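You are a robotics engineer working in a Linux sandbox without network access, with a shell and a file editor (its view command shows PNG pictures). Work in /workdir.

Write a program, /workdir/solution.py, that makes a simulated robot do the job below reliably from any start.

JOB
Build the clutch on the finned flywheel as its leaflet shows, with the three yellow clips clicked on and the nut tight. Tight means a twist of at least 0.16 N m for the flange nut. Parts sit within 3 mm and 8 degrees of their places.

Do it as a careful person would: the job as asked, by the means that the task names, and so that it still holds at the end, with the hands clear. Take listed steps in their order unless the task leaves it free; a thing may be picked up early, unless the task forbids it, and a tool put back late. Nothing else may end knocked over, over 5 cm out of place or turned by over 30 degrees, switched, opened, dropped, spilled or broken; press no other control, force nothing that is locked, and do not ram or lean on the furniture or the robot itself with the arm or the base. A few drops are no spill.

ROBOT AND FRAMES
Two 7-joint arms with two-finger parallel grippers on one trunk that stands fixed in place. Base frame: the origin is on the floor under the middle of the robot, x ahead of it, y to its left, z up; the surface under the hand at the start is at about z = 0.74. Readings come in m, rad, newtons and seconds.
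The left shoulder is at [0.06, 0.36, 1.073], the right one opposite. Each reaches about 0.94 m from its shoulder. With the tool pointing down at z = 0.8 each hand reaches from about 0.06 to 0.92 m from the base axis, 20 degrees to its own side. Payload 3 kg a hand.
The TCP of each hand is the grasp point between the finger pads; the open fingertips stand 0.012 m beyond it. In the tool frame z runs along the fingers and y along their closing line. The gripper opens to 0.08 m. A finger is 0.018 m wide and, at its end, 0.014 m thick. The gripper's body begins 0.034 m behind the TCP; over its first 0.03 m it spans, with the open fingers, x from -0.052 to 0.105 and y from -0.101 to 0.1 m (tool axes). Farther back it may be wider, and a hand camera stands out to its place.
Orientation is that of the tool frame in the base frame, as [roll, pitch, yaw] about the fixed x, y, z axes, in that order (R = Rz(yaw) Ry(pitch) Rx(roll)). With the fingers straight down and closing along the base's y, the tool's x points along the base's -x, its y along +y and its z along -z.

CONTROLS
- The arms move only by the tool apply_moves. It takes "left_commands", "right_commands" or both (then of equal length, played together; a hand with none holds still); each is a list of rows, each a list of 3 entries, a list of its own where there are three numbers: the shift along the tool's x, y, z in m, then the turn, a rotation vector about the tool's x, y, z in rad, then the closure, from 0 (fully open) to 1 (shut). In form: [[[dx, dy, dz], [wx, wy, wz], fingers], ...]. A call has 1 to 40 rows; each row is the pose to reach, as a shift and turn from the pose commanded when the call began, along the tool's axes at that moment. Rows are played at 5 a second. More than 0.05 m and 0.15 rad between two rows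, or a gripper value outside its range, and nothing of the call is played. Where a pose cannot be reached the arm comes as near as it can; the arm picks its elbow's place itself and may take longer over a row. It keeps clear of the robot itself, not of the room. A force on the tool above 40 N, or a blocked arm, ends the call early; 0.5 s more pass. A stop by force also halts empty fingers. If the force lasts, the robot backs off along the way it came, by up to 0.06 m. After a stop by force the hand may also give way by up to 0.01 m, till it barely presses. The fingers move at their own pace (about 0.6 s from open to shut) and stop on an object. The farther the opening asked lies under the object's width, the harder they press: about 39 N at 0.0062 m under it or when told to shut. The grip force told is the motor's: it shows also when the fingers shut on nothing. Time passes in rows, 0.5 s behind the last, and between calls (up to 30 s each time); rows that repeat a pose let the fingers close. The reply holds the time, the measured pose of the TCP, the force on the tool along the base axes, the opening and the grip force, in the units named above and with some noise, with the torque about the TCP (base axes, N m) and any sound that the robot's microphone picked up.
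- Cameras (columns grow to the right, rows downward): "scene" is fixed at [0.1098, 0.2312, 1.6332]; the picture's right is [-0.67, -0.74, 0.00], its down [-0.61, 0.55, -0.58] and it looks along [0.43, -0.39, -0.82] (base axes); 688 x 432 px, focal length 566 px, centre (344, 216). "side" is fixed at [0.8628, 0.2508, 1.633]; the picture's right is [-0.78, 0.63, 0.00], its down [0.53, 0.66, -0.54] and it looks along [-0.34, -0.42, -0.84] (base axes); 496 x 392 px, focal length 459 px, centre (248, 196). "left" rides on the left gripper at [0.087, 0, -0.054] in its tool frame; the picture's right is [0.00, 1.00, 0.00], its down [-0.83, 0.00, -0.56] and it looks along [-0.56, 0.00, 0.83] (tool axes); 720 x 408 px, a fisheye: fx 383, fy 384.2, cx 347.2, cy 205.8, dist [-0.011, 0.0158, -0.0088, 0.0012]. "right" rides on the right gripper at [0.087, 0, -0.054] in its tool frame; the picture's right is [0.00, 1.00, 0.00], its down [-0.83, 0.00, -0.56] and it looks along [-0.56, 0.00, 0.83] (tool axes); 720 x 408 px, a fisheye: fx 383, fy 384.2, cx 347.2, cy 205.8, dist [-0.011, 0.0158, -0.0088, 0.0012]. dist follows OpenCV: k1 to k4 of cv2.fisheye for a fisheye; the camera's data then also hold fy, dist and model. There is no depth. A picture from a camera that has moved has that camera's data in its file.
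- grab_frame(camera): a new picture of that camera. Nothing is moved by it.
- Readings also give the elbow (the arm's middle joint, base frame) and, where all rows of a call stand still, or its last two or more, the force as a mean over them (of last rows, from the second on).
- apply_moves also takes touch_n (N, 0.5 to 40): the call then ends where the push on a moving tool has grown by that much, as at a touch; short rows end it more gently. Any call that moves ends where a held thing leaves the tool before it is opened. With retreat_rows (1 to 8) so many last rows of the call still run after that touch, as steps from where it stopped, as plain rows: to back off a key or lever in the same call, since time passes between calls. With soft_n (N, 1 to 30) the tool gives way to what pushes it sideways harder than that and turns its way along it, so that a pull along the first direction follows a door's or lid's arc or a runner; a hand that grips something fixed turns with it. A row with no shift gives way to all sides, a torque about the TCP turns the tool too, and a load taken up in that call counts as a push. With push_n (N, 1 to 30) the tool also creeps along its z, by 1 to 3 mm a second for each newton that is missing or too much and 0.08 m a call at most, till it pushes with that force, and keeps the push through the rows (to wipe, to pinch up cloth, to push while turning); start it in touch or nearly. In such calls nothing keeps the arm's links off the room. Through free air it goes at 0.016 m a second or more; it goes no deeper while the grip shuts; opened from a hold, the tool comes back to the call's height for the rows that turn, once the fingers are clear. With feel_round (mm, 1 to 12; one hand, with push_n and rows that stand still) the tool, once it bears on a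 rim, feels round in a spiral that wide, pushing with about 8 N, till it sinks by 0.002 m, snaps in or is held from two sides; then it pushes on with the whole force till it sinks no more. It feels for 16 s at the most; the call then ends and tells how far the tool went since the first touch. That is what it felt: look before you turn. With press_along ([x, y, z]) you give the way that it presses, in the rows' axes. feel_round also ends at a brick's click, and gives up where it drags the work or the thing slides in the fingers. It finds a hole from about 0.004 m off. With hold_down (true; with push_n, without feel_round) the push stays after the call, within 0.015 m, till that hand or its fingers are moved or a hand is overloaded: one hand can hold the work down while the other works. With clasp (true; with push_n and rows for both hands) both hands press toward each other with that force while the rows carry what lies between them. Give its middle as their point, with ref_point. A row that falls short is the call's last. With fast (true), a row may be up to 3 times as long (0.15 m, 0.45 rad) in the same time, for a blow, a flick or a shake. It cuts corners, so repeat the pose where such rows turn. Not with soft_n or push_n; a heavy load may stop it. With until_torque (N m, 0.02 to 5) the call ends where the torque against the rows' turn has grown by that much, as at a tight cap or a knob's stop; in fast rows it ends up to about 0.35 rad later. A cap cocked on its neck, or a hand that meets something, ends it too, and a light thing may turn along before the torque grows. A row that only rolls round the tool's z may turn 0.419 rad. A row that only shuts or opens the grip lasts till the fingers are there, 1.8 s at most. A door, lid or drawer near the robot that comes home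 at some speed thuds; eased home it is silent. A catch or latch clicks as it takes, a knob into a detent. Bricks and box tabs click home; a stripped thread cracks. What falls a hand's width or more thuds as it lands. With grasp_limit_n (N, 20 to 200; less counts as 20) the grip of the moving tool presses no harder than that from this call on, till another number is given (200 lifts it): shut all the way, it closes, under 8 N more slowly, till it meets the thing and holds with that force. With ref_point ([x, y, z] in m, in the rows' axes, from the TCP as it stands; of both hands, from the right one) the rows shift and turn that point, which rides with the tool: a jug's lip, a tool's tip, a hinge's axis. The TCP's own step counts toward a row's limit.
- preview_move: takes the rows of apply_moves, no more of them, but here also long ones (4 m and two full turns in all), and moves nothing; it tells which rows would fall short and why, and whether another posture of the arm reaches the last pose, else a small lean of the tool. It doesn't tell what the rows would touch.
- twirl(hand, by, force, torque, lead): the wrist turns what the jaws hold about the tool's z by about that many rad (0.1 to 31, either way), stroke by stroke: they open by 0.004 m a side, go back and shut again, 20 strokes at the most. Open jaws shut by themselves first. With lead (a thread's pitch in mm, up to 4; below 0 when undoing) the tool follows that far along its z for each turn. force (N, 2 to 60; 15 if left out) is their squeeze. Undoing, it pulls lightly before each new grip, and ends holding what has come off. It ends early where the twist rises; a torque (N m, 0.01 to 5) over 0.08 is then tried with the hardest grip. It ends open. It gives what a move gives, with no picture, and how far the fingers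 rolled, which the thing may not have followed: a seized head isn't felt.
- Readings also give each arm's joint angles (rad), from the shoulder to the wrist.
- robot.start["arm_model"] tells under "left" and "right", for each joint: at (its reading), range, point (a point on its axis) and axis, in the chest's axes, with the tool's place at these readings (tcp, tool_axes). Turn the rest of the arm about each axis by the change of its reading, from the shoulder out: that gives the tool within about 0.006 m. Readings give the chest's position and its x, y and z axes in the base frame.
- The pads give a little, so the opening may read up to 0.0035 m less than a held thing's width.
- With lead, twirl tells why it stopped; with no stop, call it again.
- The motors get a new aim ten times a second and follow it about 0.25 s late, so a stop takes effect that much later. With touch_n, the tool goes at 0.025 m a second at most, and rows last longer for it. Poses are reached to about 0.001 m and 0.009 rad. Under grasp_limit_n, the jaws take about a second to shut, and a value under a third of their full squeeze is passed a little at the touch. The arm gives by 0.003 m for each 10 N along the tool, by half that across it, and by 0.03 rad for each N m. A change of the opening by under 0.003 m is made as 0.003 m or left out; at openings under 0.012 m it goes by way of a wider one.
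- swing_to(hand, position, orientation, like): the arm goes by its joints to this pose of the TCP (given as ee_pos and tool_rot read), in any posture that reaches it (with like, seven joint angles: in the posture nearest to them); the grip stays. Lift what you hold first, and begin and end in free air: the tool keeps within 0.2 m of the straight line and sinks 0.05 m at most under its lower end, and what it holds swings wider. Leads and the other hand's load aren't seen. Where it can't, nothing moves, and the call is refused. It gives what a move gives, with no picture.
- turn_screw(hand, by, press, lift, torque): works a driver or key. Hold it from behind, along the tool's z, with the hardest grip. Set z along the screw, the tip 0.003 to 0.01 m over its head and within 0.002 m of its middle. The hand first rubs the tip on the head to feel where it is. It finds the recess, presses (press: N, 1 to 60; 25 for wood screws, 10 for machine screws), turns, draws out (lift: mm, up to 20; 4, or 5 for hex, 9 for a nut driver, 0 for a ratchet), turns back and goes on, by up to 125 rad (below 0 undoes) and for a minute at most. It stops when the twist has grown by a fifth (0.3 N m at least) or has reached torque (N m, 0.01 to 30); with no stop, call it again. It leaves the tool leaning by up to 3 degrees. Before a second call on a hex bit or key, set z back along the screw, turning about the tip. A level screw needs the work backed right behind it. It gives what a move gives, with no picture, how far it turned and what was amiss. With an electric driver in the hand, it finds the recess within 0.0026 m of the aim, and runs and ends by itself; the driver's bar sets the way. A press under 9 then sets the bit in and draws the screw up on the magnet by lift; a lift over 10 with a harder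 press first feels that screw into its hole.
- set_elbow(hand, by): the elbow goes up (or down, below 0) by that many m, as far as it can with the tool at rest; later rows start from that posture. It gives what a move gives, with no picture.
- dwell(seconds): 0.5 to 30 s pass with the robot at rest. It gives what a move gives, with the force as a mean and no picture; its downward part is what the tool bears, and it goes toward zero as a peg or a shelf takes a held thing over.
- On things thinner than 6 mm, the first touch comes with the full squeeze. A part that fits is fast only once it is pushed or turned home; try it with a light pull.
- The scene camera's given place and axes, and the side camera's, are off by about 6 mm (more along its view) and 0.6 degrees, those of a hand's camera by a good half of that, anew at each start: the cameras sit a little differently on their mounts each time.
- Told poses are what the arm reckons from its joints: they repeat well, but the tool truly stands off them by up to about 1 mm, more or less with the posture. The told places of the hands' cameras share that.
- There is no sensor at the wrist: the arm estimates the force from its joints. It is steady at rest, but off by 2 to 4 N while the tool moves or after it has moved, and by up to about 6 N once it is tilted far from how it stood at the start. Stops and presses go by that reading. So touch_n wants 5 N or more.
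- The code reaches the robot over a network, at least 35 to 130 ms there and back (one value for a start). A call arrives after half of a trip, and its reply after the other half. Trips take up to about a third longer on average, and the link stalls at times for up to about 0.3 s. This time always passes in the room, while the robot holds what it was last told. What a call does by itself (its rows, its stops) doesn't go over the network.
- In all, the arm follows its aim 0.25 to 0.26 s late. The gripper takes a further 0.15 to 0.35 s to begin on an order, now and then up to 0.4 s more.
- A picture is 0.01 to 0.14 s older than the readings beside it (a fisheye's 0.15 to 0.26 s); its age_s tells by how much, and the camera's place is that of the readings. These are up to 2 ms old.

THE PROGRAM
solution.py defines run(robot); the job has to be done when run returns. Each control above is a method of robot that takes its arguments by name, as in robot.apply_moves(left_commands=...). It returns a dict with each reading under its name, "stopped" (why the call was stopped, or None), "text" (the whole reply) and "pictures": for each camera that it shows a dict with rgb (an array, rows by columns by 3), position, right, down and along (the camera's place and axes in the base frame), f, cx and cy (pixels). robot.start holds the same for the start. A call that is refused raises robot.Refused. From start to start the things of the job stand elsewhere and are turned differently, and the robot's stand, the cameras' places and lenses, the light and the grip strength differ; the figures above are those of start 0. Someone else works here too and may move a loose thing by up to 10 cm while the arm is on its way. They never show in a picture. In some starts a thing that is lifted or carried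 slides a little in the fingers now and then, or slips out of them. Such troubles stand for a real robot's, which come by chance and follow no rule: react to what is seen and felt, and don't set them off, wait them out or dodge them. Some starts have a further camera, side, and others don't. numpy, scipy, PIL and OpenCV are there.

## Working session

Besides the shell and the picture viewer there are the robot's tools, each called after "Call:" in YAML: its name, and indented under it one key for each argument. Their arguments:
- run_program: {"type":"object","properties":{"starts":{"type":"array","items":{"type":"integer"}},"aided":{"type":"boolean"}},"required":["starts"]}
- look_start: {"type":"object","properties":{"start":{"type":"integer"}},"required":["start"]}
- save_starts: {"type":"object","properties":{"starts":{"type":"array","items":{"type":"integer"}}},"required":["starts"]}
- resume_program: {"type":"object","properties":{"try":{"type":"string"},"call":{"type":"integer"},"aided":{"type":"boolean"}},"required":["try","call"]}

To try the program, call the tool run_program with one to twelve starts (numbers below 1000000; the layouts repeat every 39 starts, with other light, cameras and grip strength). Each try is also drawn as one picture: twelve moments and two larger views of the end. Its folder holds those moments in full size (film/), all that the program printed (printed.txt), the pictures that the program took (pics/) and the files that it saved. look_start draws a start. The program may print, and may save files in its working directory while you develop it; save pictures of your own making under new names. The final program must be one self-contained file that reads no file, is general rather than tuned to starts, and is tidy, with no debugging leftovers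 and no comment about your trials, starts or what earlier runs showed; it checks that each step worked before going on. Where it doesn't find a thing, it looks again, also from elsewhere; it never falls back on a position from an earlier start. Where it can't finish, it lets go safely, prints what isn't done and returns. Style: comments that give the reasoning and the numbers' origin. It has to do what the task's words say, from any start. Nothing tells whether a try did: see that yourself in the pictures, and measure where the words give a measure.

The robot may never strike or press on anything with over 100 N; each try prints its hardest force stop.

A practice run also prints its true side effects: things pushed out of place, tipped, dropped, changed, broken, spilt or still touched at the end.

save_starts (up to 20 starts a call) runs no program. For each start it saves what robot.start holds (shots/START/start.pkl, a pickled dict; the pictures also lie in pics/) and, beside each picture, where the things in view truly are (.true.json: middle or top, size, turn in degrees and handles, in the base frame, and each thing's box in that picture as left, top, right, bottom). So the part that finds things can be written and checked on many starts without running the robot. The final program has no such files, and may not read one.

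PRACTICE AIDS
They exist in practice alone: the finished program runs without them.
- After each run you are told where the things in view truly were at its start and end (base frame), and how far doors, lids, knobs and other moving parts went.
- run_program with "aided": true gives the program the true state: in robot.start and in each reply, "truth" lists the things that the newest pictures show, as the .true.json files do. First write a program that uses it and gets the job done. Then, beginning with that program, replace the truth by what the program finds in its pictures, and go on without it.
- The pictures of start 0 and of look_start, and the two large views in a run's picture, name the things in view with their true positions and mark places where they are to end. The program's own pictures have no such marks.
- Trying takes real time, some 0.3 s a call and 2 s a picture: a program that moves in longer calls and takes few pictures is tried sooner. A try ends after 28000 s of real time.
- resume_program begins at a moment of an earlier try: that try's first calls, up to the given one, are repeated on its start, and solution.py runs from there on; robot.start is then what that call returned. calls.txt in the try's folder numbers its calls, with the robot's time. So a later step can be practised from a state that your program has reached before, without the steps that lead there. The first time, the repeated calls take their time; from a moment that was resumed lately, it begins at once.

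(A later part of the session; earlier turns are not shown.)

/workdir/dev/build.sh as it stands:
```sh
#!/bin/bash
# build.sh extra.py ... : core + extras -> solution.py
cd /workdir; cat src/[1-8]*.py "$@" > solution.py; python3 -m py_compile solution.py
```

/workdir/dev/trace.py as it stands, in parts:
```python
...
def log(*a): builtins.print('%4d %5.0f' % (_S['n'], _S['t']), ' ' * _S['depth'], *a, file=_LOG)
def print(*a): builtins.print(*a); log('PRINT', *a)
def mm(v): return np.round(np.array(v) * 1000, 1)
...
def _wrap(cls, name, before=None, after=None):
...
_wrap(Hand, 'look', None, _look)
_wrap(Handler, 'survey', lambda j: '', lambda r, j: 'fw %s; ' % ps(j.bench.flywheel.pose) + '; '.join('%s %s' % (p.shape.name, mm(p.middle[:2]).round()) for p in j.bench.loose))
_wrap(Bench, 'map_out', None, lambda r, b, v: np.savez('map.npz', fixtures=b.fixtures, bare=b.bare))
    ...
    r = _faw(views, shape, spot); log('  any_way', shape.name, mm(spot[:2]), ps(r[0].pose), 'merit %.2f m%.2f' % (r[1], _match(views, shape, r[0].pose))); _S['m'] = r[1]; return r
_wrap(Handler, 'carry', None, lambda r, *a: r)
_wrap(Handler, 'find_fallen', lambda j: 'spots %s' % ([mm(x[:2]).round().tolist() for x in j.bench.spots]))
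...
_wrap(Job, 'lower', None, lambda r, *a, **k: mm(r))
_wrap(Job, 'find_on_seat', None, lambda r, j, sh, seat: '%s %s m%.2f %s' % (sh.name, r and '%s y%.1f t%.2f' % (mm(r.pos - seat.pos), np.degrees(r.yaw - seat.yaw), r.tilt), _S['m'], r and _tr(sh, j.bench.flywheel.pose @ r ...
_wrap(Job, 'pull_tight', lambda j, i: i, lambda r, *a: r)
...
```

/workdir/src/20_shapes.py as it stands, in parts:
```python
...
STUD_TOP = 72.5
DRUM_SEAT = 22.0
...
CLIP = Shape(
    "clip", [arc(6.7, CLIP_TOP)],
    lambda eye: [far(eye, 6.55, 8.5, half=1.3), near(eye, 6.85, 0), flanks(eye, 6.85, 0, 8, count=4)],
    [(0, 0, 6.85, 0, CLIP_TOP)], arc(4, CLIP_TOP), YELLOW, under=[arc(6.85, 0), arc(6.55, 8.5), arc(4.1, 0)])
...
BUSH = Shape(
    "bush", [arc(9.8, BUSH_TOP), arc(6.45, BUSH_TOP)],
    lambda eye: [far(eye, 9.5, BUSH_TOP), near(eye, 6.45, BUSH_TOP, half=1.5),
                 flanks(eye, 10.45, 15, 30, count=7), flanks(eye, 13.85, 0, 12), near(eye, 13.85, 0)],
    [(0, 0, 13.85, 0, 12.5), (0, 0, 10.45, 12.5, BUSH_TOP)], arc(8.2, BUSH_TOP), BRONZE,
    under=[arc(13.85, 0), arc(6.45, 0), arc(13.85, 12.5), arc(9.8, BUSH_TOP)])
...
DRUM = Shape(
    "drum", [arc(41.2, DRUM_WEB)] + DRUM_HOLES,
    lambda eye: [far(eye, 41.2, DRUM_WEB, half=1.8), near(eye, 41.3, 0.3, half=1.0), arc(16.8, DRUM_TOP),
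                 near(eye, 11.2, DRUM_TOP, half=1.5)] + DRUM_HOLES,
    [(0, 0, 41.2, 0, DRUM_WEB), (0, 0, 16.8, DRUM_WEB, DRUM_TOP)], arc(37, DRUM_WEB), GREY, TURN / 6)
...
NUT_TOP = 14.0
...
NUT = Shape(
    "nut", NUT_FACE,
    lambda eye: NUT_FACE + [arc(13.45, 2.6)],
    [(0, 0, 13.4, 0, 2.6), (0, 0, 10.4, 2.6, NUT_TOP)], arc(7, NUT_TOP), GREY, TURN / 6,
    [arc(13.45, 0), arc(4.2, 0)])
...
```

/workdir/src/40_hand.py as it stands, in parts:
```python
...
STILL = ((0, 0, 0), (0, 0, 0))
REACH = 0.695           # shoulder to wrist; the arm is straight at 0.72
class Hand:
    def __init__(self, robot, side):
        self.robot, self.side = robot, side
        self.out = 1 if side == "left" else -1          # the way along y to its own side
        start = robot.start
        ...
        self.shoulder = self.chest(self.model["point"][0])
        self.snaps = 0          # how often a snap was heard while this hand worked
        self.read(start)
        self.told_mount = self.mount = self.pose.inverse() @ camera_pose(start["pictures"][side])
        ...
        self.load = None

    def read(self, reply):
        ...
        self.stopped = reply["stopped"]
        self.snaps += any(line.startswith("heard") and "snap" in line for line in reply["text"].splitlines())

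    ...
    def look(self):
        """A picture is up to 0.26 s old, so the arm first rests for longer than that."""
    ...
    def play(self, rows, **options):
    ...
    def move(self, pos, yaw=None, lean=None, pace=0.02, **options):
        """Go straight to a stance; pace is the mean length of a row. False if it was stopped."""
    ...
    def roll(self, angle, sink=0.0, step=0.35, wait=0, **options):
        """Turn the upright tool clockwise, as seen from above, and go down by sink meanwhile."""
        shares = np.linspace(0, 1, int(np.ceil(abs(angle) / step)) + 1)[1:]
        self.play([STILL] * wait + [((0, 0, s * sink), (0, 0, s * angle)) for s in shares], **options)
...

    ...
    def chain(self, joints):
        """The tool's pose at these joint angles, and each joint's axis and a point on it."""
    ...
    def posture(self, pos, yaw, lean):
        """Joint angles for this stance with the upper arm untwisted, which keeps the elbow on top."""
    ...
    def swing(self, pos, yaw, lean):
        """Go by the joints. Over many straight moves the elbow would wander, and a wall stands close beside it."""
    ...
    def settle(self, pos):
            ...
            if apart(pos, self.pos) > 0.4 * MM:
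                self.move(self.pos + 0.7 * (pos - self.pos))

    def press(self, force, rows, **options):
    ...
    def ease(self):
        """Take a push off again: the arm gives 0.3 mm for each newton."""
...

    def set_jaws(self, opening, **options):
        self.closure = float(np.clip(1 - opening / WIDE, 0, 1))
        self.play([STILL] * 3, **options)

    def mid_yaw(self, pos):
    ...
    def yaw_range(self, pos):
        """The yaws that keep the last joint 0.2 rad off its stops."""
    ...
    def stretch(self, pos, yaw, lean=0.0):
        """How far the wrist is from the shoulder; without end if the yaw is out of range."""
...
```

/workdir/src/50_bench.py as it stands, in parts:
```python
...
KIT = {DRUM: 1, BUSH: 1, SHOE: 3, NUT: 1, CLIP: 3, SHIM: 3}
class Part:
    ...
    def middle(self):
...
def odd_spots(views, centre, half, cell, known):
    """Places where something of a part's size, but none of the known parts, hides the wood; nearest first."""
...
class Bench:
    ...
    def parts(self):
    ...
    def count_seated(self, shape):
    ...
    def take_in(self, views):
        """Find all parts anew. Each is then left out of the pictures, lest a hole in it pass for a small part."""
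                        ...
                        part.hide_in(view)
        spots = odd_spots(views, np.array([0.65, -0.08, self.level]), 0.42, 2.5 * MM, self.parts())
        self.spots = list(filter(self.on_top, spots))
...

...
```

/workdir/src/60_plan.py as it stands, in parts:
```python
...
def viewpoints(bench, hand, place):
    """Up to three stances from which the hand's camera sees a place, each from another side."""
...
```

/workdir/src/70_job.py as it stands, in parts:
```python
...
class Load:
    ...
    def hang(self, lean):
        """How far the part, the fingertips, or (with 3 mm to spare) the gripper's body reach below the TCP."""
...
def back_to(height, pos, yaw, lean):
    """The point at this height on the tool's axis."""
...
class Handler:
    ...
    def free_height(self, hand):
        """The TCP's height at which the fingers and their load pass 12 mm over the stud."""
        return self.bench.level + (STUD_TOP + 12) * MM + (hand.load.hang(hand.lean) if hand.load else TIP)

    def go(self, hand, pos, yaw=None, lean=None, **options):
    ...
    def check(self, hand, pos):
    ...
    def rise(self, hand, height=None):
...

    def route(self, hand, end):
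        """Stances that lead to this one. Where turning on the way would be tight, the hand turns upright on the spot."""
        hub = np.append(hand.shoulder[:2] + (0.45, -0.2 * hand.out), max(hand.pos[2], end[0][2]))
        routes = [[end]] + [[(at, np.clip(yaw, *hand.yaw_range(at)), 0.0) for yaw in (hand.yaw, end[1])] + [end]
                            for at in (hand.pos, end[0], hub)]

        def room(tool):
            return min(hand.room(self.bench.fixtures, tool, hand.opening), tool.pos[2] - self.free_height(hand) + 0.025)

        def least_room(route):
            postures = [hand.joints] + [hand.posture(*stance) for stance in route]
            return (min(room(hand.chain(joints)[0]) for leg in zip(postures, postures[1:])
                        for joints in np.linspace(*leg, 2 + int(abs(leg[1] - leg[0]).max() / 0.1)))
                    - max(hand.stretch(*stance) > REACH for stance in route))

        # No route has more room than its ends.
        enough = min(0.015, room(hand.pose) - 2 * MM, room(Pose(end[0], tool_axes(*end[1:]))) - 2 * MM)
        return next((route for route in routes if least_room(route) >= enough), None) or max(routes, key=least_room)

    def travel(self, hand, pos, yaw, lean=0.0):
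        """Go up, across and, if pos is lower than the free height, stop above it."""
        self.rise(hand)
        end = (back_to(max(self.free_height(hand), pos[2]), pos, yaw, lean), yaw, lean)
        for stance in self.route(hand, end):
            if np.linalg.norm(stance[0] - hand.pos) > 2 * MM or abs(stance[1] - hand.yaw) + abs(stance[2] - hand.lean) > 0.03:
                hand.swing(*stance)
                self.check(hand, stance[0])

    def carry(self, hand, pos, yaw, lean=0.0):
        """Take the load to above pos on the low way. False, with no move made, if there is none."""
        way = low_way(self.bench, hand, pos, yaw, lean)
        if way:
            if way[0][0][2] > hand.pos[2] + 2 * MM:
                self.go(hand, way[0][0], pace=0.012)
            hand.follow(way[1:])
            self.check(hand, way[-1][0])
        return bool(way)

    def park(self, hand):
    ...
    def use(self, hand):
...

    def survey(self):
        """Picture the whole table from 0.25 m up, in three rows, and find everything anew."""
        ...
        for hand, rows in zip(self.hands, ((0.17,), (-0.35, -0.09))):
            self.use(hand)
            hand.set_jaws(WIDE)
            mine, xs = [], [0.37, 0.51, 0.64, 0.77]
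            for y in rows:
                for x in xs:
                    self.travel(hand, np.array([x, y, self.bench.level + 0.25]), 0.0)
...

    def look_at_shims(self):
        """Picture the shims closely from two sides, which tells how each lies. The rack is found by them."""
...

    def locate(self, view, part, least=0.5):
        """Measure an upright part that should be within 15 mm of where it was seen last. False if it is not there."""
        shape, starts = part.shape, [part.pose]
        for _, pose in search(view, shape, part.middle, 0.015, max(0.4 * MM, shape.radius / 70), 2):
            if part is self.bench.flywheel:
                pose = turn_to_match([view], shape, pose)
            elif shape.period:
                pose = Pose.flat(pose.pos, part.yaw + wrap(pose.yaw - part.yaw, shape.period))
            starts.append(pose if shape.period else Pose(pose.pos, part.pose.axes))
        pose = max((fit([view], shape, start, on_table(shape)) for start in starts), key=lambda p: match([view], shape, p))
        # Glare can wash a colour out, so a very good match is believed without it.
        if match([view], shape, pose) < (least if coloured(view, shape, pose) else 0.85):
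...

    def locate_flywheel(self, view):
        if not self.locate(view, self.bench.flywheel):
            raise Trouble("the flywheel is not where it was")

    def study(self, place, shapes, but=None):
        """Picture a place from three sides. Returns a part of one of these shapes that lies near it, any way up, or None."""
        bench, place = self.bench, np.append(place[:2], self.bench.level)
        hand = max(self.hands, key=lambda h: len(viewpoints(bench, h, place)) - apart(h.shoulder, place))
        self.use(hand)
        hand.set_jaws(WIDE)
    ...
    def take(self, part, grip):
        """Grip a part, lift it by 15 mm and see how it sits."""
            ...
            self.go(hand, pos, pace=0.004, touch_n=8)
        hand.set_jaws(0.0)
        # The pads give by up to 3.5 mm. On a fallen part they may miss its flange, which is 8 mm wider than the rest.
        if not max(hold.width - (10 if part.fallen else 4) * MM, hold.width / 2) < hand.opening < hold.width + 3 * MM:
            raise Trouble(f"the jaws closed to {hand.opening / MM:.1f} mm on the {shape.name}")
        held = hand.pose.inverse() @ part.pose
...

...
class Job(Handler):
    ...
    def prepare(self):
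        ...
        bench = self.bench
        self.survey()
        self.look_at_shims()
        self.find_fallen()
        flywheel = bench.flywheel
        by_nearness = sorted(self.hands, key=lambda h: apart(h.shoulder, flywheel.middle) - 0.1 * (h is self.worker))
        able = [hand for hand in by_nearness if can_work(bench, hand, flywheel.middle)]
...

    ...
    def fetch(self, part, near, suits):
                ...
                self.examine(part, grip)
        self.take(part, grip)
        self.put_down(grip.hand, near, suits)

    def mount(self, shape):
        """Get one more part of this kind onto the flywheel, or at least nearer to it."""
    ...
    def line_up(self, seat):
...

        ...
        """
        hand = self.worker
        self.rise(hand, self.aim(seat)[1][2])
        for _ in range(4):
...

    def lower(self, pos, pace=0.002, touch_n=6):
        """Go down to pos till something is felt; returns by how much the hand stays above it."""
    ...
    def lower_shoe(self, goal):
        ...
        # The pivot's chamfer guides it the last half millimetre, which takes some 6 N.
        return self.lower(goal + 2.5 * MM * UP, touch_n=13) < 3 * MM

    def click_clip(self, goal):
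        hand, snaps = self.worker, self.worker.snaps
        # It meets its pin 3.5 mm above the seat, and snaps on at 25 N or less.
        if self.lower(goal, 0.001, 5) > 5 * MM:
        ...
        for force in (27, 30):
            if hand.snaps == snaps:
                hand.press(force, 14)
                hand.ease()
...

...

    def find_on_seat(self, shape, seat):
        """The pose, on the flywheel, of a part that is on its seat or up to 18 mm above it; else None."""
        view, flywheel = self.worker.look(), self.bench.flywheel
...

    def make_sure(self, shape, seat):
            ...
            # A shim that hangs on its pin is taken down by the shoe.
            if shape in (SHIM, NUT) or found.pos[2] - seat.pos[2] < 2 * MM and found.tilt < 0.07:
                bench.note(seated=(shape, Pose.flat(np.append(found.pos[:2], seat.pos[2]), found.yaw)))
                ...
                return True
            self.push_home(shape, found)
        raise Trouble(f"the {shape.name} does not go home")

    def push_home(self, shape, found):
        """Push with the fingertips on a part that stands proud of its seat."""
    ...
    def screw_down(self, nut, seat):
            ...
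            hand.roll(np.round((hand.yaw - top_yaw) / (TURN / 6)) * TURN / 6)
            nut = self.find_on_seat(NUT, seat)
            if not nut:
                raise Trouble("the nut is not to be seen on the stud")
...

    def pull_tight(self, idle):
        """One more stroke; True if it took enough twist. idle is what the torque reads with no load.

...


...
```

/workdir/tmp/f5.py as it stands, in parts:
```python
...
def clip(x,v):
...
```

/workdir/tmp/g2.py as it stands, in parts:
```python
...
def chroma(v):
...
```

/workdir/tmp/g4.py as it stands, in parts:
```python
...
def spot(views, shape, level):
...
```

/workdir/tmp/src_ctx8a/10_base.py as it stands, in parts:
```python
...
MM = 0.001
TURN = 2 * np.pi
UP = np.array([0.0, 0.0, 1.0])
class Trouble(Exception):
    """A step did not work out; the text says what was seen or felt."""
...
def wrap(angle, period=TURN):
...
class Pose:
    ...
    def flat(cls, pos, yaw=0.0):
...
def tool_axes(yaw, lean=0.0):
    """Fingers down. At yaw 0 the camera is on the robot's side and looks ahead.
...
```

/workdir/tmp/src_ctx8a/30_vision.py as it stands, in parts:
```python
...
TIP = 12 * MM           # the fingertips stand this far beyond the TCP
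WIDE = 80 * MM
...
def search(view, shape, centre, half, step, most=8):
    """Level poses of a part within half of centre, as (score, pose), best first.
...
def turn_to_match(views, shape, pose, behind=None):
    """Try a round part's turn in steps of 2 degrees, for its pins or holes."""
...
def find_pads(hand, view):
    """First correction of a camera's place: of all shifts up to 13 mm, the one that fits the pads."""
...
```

```bash
cd /workdir && python3 - <<'E'
def sub(f,a,b,n=1):
    s=open(f).read(); assert s.count(a)>=1,(f,a); assert n!=1 or s.count(a)==1,(f,a,s.count(a)); open(f,'w').write(s.replace(a,b))
H='src/40_hand.py'; J='src/70_job.py'; B='src/50_bench.py'
sub(H,'''        self.snaps = 0          # how often a snap was heard while this hand worked
''','''        self.snapped = False    # set when a snap is heard while this hand works
''')
sub(H,'self.snaps += any(','self.snapped |= any(')
sub(H,'''int(np.ceil(abs(angle) / step)) + 1)[1:]''','''2 + int(abs(angle) / step))[1:]''')
sub(H,'''                self.move(self.pos + 0.7 * (pos - self.pos))
''','''                self.play([(0.7 * (pos - self.pos) @ self.pose.axes, STILL[1])])
''')
sub(H,'''    def set_jaws(self, opening, **options):
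        self.closure = float(np.clip(1 - opening / WIDE, 0, 1))
        self.play([STILL] * 3, **options)
''','''    def set_jaws(self, opening):
        self.closure = float(np.clip(1 - opening / WIDE, 0, 1))
        self.play([STILL] * 3)
        if self.stopped:        # a fingertip that catches on an edge halts them, and the hand then gives way
            self.play([STILL] * 3)
''')
sub(J,'''        """The TCP's height at which the fingers and their load pass 12 mm over the stud."""
        return self.bench.level + (STUD_TOP + 12) * MM + (hand.load.hang(hand.lean) if hand.load else TIP)
''','''        """The TCP's height at which the fingers and their load pass 16 mm over the stud, or a nut on its tip."""
        top = STUD_TOP + NUT_TOP * self.bench.count_seated(DRUM)
        return self.bench.level + (top + 16) * MM + (hand.load.hang(hand.lean) if hand.load else TIP)
''')
s=open(J).read()
a=s.index('    def route(self, hand, end):'); b=s.index('    def carry(self')
s=s[:a]+'''    def route(self, hand, end):
        """Stances that lead to this one, and whether they leave enough room.

        Where turning on the way would be tight, the hand turns upright on the spot.
        """
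        hub = np.append(hand.shoulder[:2] + (0.45, -0.2 * hand.out), max(hand.pos[2], end[0][2]))
        routes = [[end]] + [[(at, np.clip(yaw, *hand.yaw_range(at)), 0.0) for yaw in (hand.yaw, end[1])] + [end]
                            for at in (hand.pos, end[0], hub)]

        def room(tool):
            return min(hand.room(self.bench.fixtures, tool, hand.opening), tool.pos[2] - self.free_height(hand) + 0.02)

        def least_room(route):
            postures = [hand.joints] + [hand.posture(*stance) for stance in route]
            return (min(room(hand.chain(joints)[0]) for leg in zip(postures, postures[1:])
                        for joints in np.linspace(*leg, 2 + int(abs(leg[1] - leg[0]).max() / 0.1)))
                    - max(hand.stretch(*stance) > REACH for stance in route))

        # No route has more room than its ends.
        enough = min(0.015, room(hand.pose) - 2 * MM, room(Pose(end[0], tool_axes(*end[1:]))) - 2 * MM)
        route = next((route for route in routes if least_room(route) >= enough), None)
        return route or max(routes, key=least_room), bool(route)

    def travel(self, hand, pos, yaw, lean=0.0):
        """Go up, across and, if pos is lower than the free height, stop above it."""
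        end = (back_to(max(self.free_height(hand), pos[2]), pos, yaw, lean), yaw, lean)
        # A swing that untwists the arm sags by up to 40 mm, so it may have to begin higher.
        for lift in (0, 0.04, 0.08):
            self.rise(hand, self.free_height(hand) + lift)
            route, roomy = self.route(hand, end)
            if roomy:
                break
        for stance in route:
            if np.linalg.norm(stance[0] - hand.pos) > 2 * MM or abs(stance[1] - hand.yaw) + abs(stance[2] - hand.lean) > 0.03:
                hand.swing(*stance)
                self.check(hand, stance[0])

'''+s[b:]
a=s.index('    def survey(self):'); b=s.index('    def look_at_shims(self):')
s=s[:a]+'''    def survey(self, again=False):
        """Picture the whole table from 0.25 m up, in three rows, and find everything anew.

        To look again, rows are added in between and farther out, as far as the last survey showed room for them.
        """
        bench, views = self.bench, []
        for hand, rows, extra in zip(self.hands, ((0.17,), (-0.35, -0.09)), ((0.04, 0.3), (-0.44, -0.22))):
            self.use(hand)
            hand.set_jaws(WIDE)
            mine, xs = [], [0.37, 0.51, 0.64, 0.77]
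            for y in sorted(rows + extra * again):
                for x in xs:
                    pos = np.array([x + 0.05 * (y in extra), y, bench.level + 0.25])
                    if y in rows or hand.stretch(pos, 0.0) < REACH and hand.room(bench.fixtures, Pose(pos, tool_axes(0.0)), WIDE) > 0.015:
                        self.travel(hand, pos, 0.0)
                        mine.append(hand.look())
                xs.reverse()
            if hand.wood is None:
                find_pads(hand, mine[0])
                hand.wood = np.median(np.vstack([view.chroma[view.clear > 0] for view in mine]), axis=0) @ (1, 1j)
            views += mine
        bench.take_in(views)

'''+s[b:]
open(J,'w').write(s)
sub(J,'''        self.survey()
        self.look_at_shims()
''','''        self.survey()
        if any(map(bench.missing, KIT)):
            self.survey(again=True)
        self.look_at_shims()
''')
sub(B,'''odd_spots(views, np.array([0.65, -0.08, self.level]), 0.42, 2.5 * MM''','''odd_spots(views, np.array([0.65, -0.12, self.level]), 0.55, 2.5 * MM''')
sub(J,'''        shape, starts = part.shape, [part.pose]
        for _, pose in search(view, shape, part.middle, 0.015, max(0.4 * MM, shape.radius / 70), 2):
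            if part is self.bench.flywheel:
                pose = turn_to_match([view], shape, pose)
            elif shape.period:
                pose = Pose.flat(pose.pos, part.yaw + wrap(pose.yaw - part.yaw, shape.period))
            starts.append(pose if shape.period else Pose(pose.pos, part.pose.axes))
''','''        shape, starts = part.shape, [part.pose]
        for _, pose in search(view, shape, part.middle, 0.015, max(0.4 * MM, shape.radius / 70), 2):
            if shape.period:
                starts.append(Pose.flat(pose.pos, part.yaw + wrap(pose.yaw - part.yaw, shape.period)))
            else:
                starts.append(Pose(pose.pos, part.pose.axes))
        if part is self.bench.flywheel:
            starts += [turn_to_match([view], shape, start) for start in starts]
''')
sub(J,'''    def locate_flywheel(self, view):
        if not self.locate(view, self.bench.flywheel):
            raise Trouble("the flywheel is not where it was")
''','''    def locate_flywheel(self, view):
        flywheel = self.bench.flywheel
        # The drum hides much of the flywheel, and is then the better mark.
        drum = Part(DRUM, Pose(flywheel.middle + DRUM_SEAT * MM * UP))
        if self.bench.count_seated(BUSH) and self.locate(view, drum):
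            flywheel.pose.pos[:2] = drum.middle[:2]
        if not self.locate(view, flywheel):
            raise Trouble("the flywheel is not where it was")
''')
sub(J,'''        hand, snaps = self.worker, self.worker.snaps
        # It meets''','''        hand = self.worker
        # It meets''')
sub(J,'''            if hand.snaps == snaps:
''','''            if not hand.snapped:
''')
sub(J,'''        self.take(part, grip)
        bench.loose.remove(part)
''','''        self.take(part, grip)
        bench.loose.remove(part)
        hand.snapped = False
''')
sub(J,'''        self.use(hand)
        for attempt in range(4):
''','''        self.use(hand)
        # A clip that has not clicked stands only 2 mm proud. Unless it was heard to snap, it is pushed once more.
        unsure = shape is CLIP and not hand.snapped
        for attempt in range(4):
''')
sub(J,'''found.pos[2] - seat.pos[2] < 2 * MM and found.tilt < 0.07:''','''found.pos[2] - seat.pos[2] < 2 * MM and found.tilt < 0.07 and not unsure:''')
sub(J,'''            self.push_home(shape, found)
''','''            self.push_home(shape, found)
            unsure = False
''')
sub(J,'''    def find_on_seat(self, shape, seat):
        """The pose, on the flywheel, of a part that is on its seat or up to 18 mm above it; else None."""''','''    def find_on_seat(self, shape, seat, yaw=None):
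        """The pose, on the flywheel, of a part that is on its seat or up to 18 mm above it; else None.

        yaw is the turn of a nut or drum, if that is known.
        """''')
sub(J,'''                pose = turn_to_match([view], shape, pose)
            poses''','''                pose = turn_to_match([view], shape, pose) if yaw is None else Pose.flat(pose.pos, yaw)
            poses''')
sub(J,'''            hand.set_jaws(0.0)
            if abs(hand.opening - 19 * MM) > 2 * MM:
                raise Trouble("the jaws did not meet the nut's flats")
            idle.append''','''            self.grip_nut()
            idle.append''')
sub(J,'''            nut = self.find_on_seat(NUT, seat)
''','''            nut = self.find_on_seat(NUT, seat, hand.yaw + np.pi / 2)
''')
sub(J,'''    def pull_tight(self, idle):''','''    def grip_nut(self):
        """Shut the jaws on the flats. On the corners, 22 mm apart, their width tells how far to turn, but not which way."""
        hand = self.worker
        for way in (1, -1, 1, -1):
            hand.set_jaws(0.0)
            width = hand.opening + 0.5 * MM         # what the pads give
            if 17 * MM < width < 19.7 * MM:
                return
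            hand.set_jaws(30 * MM)
            hand.roll(way * (TURN / 12 - np.arccos(min(width / (22 * MM), 1))))
        raise Trouble("the jaws do not meet the nut's flats")

    def pull_tight(self, idle):''')
sub('dev/trace.py',"lambda r, j, sh, seat: '%s %s m%.2f %s' % (sh.name","lambda r, j, sh, seat, *a: '%s %s m%.2f %s' % (sh.name")
sub('dev/trace.py',"_wrap(Handler, 'survey', lambda j: '', lambda r, j: ","_wrap(Handler, 'survey', lambda j, **k: k, lambda r, j, **k: ")
sub('dev/trace.py',"_wrap(Handler, 'carry'","_wrap(Handler, 'route', None, lambda r, *a: (len(r[0]), r[1]))\n_wrap(Handler, 'carry'")
E
cat > dev/offs.py <<'E'
import sys,glob,re,numpy as np
for pat in sys.argv[1:]:
    o=[];n=[]
    for f in glob.glob('runs/%s*/log.txt'%pat):
        k=0
        for l in open(f):
            if l.rstrip().endswith('line_up'): k=0
            if 'look ->' in l: k+=1
            m=re.search(r'line_up -> .* off \[(.*)\]',l)
            if m: o.append(np.hypot(*np.array(m.group(1).split(),float)[:2])); n.append(k)
    print(pat,len(o),'off',np.percentile(o,[50,90,100]).round(2),'looks',np.bincount(n))
E
python3 dev/offs.py 034 039; grep -n "Setback" -B6 runs/039_start84/log.txt | sed 's/  */ /g' | cut -c1-150 | sed -n 8,40p
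```

```text
034 77 off [0.3  0.41 0.63] looks [ 0 26 21 11 19]
039 70 off [0.28 0.41 0.86] looks [ 0 18 19 16 17]
--
336- 286 336 look -> pic 75 yaw 1.71 lean 0.00 elbow [ 0.27 -0.23 1.28]
337- 286 336 load shoe [-1.9 1.4 17.2] shift [-0. -0. 0.] tilt 0.00 m0.90 
338- 286 336 measure_flywheel -> [ 623.4 -125.3 -0.3] y10.2 t0.00 m0.94
339- 286 336 line_up -> goal [ 632. -149.7 38.2] off [-0. -0.4 21.1]
340- 287 339 . r [ 632.6 -149.9 45.2] o50.5 F [-2.5, -4.0, 10.6] Tz -0.06 e-226 {'touch_n': 13} 
341- 287 339 lower -> 4.5
342: 287 339 PRINT Setback 2: the shoe would not go on.
--
469- 398 484 . r [501.4 -46.9 17.2] o58.7 F [1.3, -4.1, 0.8] Tz -0.06 e-222 {'touch_n': 8} 
470- 399 486 . r [501.6 -47. 17.1] o50.7 F [1.6, -4.4, 0.7] Tz -0.06 e-222 
471- 400 487 . r [500.9 -47.2 31.8] o50.7 F [1.2, -3.3, 0.2] Tz -0.04 e-228 
472- 402 488 look -> pic 102 yaw 0.87 lean 0.00 elbow [ 0.25 -0.23 1.3 ]
473- 402 488 load shoe [ 3.3 -1.6 16.9] shift [ 0.1 -0.1 -0.5] tilt 0.01 m0.99 
474- 403 490 . r [607.6 -41.8 50.9] o0.0 F [1.7, -2.3, 0.5] Tz -0.09 e-228 ['stopped in row 6 (right hand): the held thing left the tool; the commande
475: 403 490 PRINT Setback 3: the shoe has left the fingers.
--
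616- 524 641 . r [ 650.3 -119.8 96.8] o20.7 F [0.4, -2.2, 1.0] Tz -0.08 e-369 
617- 524 641 make_sure clip
618- 525 643 . r [ 510.4 -159.7 110.2] o20.7 F [0.8, -2.2, -0.3] Tz 0.0 e-296 swing 
619- 526 645 . r [ 608.9 -127.3 110.1] o20.7 F [-0.1, -1.5, -0.4] Tz -0.12 e-276 swing 
620- 528 646 look -> pic 132 yaw 3.32 lean 0.00 elbow [ 0.26 -0.28 1.32]
621- 528 646 locate -> False flywheel [ 622.2 -125.1 -0.3] y9.1 t0.00 m0.11 
622: 528 646 PRINT Setback 4: the flywheel is not where it was.
```

```bash
cd /workdir && sed -n 296,352p runs/039_start84/log.txt | grep -v "look ->" | sed 's/  */ /g' | cut -c1-150; grep -n "Setback 1" -B5 runs/039_start84/log.txt | sed 's/  */ /g' | cut -c1-150;  grep "find_on_seat -> sh" runs/039_start84/log.txt | sed 's/  */ /g'
```

```text
 259 308 load shoe [-2.1 1.5 16.9] shift [ 0.5 -0. -0.6] tilt 0.00 m0.84 
 260 312 . r [ 650.4 -210.9 59.8] o50.6 F [-0.9, -2.8, -0.2] Tz -0.13 e-256 
 260 312 carry -> True
 262 314 load shoe [-2. 1.2 17.3] shift [ 0.1 -0.2 0.4] tilt 0.02 m0.96 
 262 314 measure_flywheel -> [ 623.8 -126. -0.5] y10.0 t0.00 m0.93
 263 315 . r [ 650.5 -210.2 64.3] o50.5 F [1.0, -0.8, 0.6] Tz -0.16 e-254 
 264 316 . r [ 633. -150.6 63.7] o50.5 F [-1.1, -3.1, 1.3] Tz -0.06 e-231 
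 264 316 line_up 
 266 317 load shoe [-1.9 1.3 17.2] shift [ 0.1 0.1 -0.1] tilt 0.02 m0.91 
 266 317 measure_flywheel -> [ 623.7 -125.9 -0.3] y10.4 t0.00 m0.92
 267 318 . r [ 632.2 -150.2 60.8] o50.5 F [-0.8, -3.3, 0.9] Tz 0.01 e-230 
 269 320 load shoe [-1.9 1.3 17.2] shift [ 0. 0. -0.] tilt 0.01 m0.88 
 269 320 measure_flywheel -> [ 623.6 -125.9 -0.4] y10.3 t0.00 m0.88
 269 320 line_up -> goal [ 632.2 -150.3 37.9] off [-0. 0.1 23.1]
 270 323 . r [ 633. -150.3 45.2] o50.6 F [-3.4, -3.4, 10.1] Tz 0.03 e-227 {'touch_n': 13} 
 270 323 lower -> 4.8
 270 323 line_up 
 271 324 . r [ 632. -150. 54.6] o50.5 F [1.2, -3.8, 0.0] Tz -0.14 e-230 
 272 324 . r [ 633. -150.9 59.8] o50.5 F [0.4, -3.1, -0.2] Tz -0.11 e-231 
 274 325 load shoe [-1.9 1.4 17.2] shift [-0. 0.1 0.1] tilt 0.01 m0.88 
 274 325 measure_flywheel -> [ 623.5 -125.9 -0.3] y10.6 t0.00 m0.90
 275 326 . r [ 633. -150.7 59.7] o50.5 F [0.3, -3.3, 0.1] Tz -0.08 e-231 
 276 327 . r [ 632.4 -150.2 60.5] o50.5 F [0.5, -4.0, -0.3] Tz -0.12 e-231 
 278 328 load shoe [-1.9 1.4 17.2] shift [ 0.1 -0. -0. ] tilt 0.01 m0.90 
 278 328 measure_flywheel -> [ 623.6 -125.9 -0.4] y10.2 t0.00 m0.93
 279 329 . r [ 632.3 -150.1 60.1] o50.5 F [0.4, -4.4, -0.5] Tz -0.12 e-230 
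 281 330 load shoe [-1.8 1.4 17.2] shift [ 0. 0. -0.] tilt 0.01 m0.89 
 281 330 measure_flywheel -> [ 623.6 -125.9 -0.4] y10.2 t0.00 m0.91
 281 330 line_up -> goal [ 632.3 -150.2 38.1] off [ 0. -0. 22.]
 282 333 . r [ 632.4 -150.1 45.3] o50.6 F [-1.7, -5.0, 10.6] Tz -0.12 e-229 {'touch_n': 13} 
 282 333 lower -> 4.7
 282 333 line_up 
 283 334 . r [ 632. -149.8 54.8] o50.5 F [0.8, -4.4, 1.3] Tz -0.17 e-227 
 284 335 . r [ 632. -150.1 59.4] o50.5 F [0.7, -4.5, 0.7] Tz -0.17 e-226 
 286 336 load shoe [-1.9 1.4 17.2] shift [-0. -0. 0.] tilt 0.00 m0.90 
 286 336 measure_flywheel -> [ 623.4 -125.3 -0.3] y10.2 t0.00 m0.94
 286 336 line_up -> goal [ 632. -149.7 38.2] off [-0. -0.4 21.1]
 287 339 . r [ 632.6 -149.9 45.2] o50.5 F [-2.5, -4.0, 10.6] Tz -0.06 e-226 {'touch_n': 13} 
 287 339 lower -> 4.5
 287 339 PRINT Setback 2: the shoe would not go on.
 287 339 put_down shoe
 288 341 . r [ 631.9 -149.8 95.9] o50.5 F [-0.4, -3.3, 1.4] Tz -0.01 e-238 
 289 342 . r [ 632.8 -150. 98.4] o50.5 F [0.4, -2.3, 1.8] Tz -0.06 e-237 
 290 346 . r [497.4 -51.6 28.5] o50.5 F [-0.8, -2.1, 1.6] Tz 0.09 e-137 
 290 346 carry -> True
 291 348 . r [497.5 -48.8 17.3] o50.5 F [-1.6, -3.9, 2.9] Tz 0.0 e-132 {'touch_n': 6} ['stopped in row 5 (right hand): the force on the tool changed b
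 292 349 . r [497.5 -48.8 17.3] o60.5 F [-1.7, -3.9, 3.0] Tz 0.0 e-132 
 293 351 . r [497.3 -49.5 96.3] o60.5 F [1.7, -0.6, 0.7] Tz -0.11 e-167 
 293 351 prepare 
 293 351 survey 
139- 123 150 . r [594.9 86. 25.1] o15.9 F [0.0, -2.7, 2.0] Tz 0.0 e-171 
140- 124 152 . r [594.9 86.2 40.4] o15.9 F [0.4, -1.8, 0.9] Tz -0.08 e-173 
141- 126 153 look -> pic 34 yaw 0.00 lean 0.00 elbow [ 0.28 -0.17 1.22]
142- 126 153 load shim [-0.2 0. 10.2] shift [0.1 0. 0.1] tilt 0.00 m1.00 
143- 127 154 . r [596.1 21.2 38.1] o0.0 F [0.3, -2.0, 1.7] Tz 0.06 e-206 ['stopped in row 5 (right hand): the held thing left the tool; the commanded 
144: 127 154 PRINT Setback 1: the shim has left the fingers.
 85 108 find_on_seat -> shim [0. 0.2 1.1] y-0.0 t0.00 m1.00 
 113 140 find_on_seat -> shim [ 0.1 0.2 -0.2] y0.0 t0.00 m0.96 
 217 254 find_on_seat -> shim [-0.5 0.1 -0.5] y-0.0 t0.00 m0.96 
 246 292 find_on_seat -> shoe [-0.1 0.1 1.2] y1.0 t0.01 m0.95 
 370 445 find_on_seat -> shoe [-0.2 0.1 0.8] y0.1 t0.01 m0.93 
 491 600 find_on_seat -> shoe [-0.3 0.1 0.3] y0.3 t0.00 m0.97 
```

```bash
cd /workdir && python3 - <<'E'
def sub(f,a,b,n=1):
    s=open(f).read(); assert s.count(a)>=1,(f,a); assert n!=1 or s.count(a)==1,(f,a,s.count(a)); open(f,'w').write(s.replace(a,b))
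J='src/70_job.py'
sub(J,'''        return self.lower(goal + 2.5 * MM * UP, touch_n=13) < 3 * MM
''','''        short = self.lower(goal + 2.5 * MM * UP, touch_n=13)
        if short > 1.5 * MM:
            self.worker.ease()
        # A fingertip that meets the next shoe stops it 5 mm short, but on both its pins. On top of the guide it is 7 mm.
        return short < 5.8 * MM
''')
sub(J,'''        self.use(hand)
        hand.set_jaws(WIDE)
        views, others = [], [other for other in bench.parts() if other not in (but, bench.rack)]
        for stance in viewpoints(bench, hand, place):
''','''        stances = viewpoints(bench, hand, place)
        if not stances:
            return None
        self.use(hand)
        hand.set_jaws(WIDE)
        views, others = [], [other for other in bench.parts() if other not in (but, bench.rack)]
        for stance in stances:
''')
E
dev/build.sh dev/trace.py; grep -n "tip_fly" -A22 runs/039_start88/log.txt | sed 's/  */ /g' | cut -c1-140 | sed -n 1,24p; grep -c tip_fly runs/039_start88/log.txt; grep "survey -> " runs/039_start88/log.txt | sed 's/  */ /g' | cut -c1-60
```

```text
388: 318 419 tip_flywheel 
389- 318 419 take flywheel [ 642.9 -251. 0.6] y77.1 t0.00 right yaw -1.01 lean 0.00 feel 0
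390- 319 421 . r [ 628.8 -248.1 110.6] o25.7 F [-1.9, -0.1, 0.8] Tz -0.14 e-317 
391- 320 427 . r [ 643.3 -250.6 97.2] o25.7 F [0.0, -1.2, 1.3] Tz 0.12 e-316 swing 
392- 321 428 . r [ 642.7 -251.6 97. ] o25.7 F [0.8, -0.1, 1.5] Tz 0.16 e-316 
393- 323 429 look -> pic 82 yaw -1.01 lean 0.00 elbow [ 0.27 -0.32 1.31]
394- 324 430 . r [ 643.1 -251. 89. ] o25.7 F [1.2, -1.6, 2.3] Tz 0.0 e-313 
395- 325 433 . r [ 643.4 -251.1 56.7] o25.7 F [-1.2, -0.3, 3.3] Tz 0.03 e-311 {'touch_n': 8} 
396- 326 434 . r [ 643.4 -251.1 56.7] o11.5 F [-1.3, -0.2, 3.3] Tz 0.04 e-311 
397- 327 436 . r [ 643.1 -251.3 71. ] o11.5 F [-1.1, 0.1, -6.5] Tz 0.01 e-312 
398- 329 437 look -> pic 83 yaw -1.01 lean 0.00 elbow [ 0.29 -0.31 1.3 ]
399- 329 437 load flywheel [-0.4 -0.1 56.1] shift [-0.4 -0.1 -0.2] tilt 0.01 m0.83 
400- 330 439 . r [ 642.7 -250.8 57. ] o11.5 F [-1.5, -1.4, -4.4] Tz 0.02 e-310 
401- 331 442 . r [ 676.1 -304.7 75.4] o11.5 F [-1.5, -0.2, -3.1] Tz -0.07 e-432 
402- 332 446 . r [ 643.7 -251.6 58.4] o11.5 F [-1.6, -1.9, -1.7] Tz -0.17 e-315 
403- 333 448 . r [ 643.8 -251.9 58.2] o26.4 F [-1.7, -1.0, 0.2] Tz 0.06 e-316 
404- 334 449 . r [ 642.7 -251.1 94.7] o26.4 F [-0.4, -0.8, 0.0] Tz -0.19 e-315 
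405- 334 449 PRINT Setback 1: a clip was not to be seen on the table.
406- 334 449 prepare 
407- 334 449 survey 
408- 335 452 . r [ 380.3 -359.9 311. ] o26.4 F [-0.9, -1.7, -1.1] Tz -0.03 e-360 swing 
409- 336 453 . l [379.8 359.8 309.7] o79.9 F [-0.4, 0.8, -0.9] Tz 0.12 e359 
410- 337 455 . l [370. 169.5 250.6] o79.9 F [-1.0, 0.6, -0.9] Tz 0.01 e392 swing 
--
12
 40 43 survey -> fw [ 642.8 -251.3 0. ] y66.0 t0.00; drum [ 
 375 495 survey -> fw [ 643.6 -252.3 0.5] y78.0 t0.00; drum 
 462 616 survey -> fw [ 643.5 -251.2 0.5] y78.0 t0.00; drum 
 546 732 survey -> fw [ 645.3 -249.6 0.5] y78.0 t0.00; drum 
 644 879 survey -> fw [ 645. -248.9 0.5] y78.0 t0.00; drum [
 739 1024 survey -> fw [ 642.9 -249.2 0.5] y78.0 t0.00; drum
 818 1127 survey -> fw [ 644.1 -249.3 0.5] y78.0 t0.00; drum
 894 1227 survey -> fw [ 645.9 -248.7 0.5] y78.0 t0.00; drum
 977 1345 survey -> fw [ 643.2 -247.2 0.5] y78.0 t0.00; drum
1073 1486 survey -> fw [ 644.9 -249.6 0.5] y78.0 t0.00; drum
1180 1646 survey -> fw [ 645.5 -249.6 0.5] y80.0 t0.00; drum
1272 1779 survey -> fw [ 644.4 -248.3 0.5] y82.0 t0.00; drum
```

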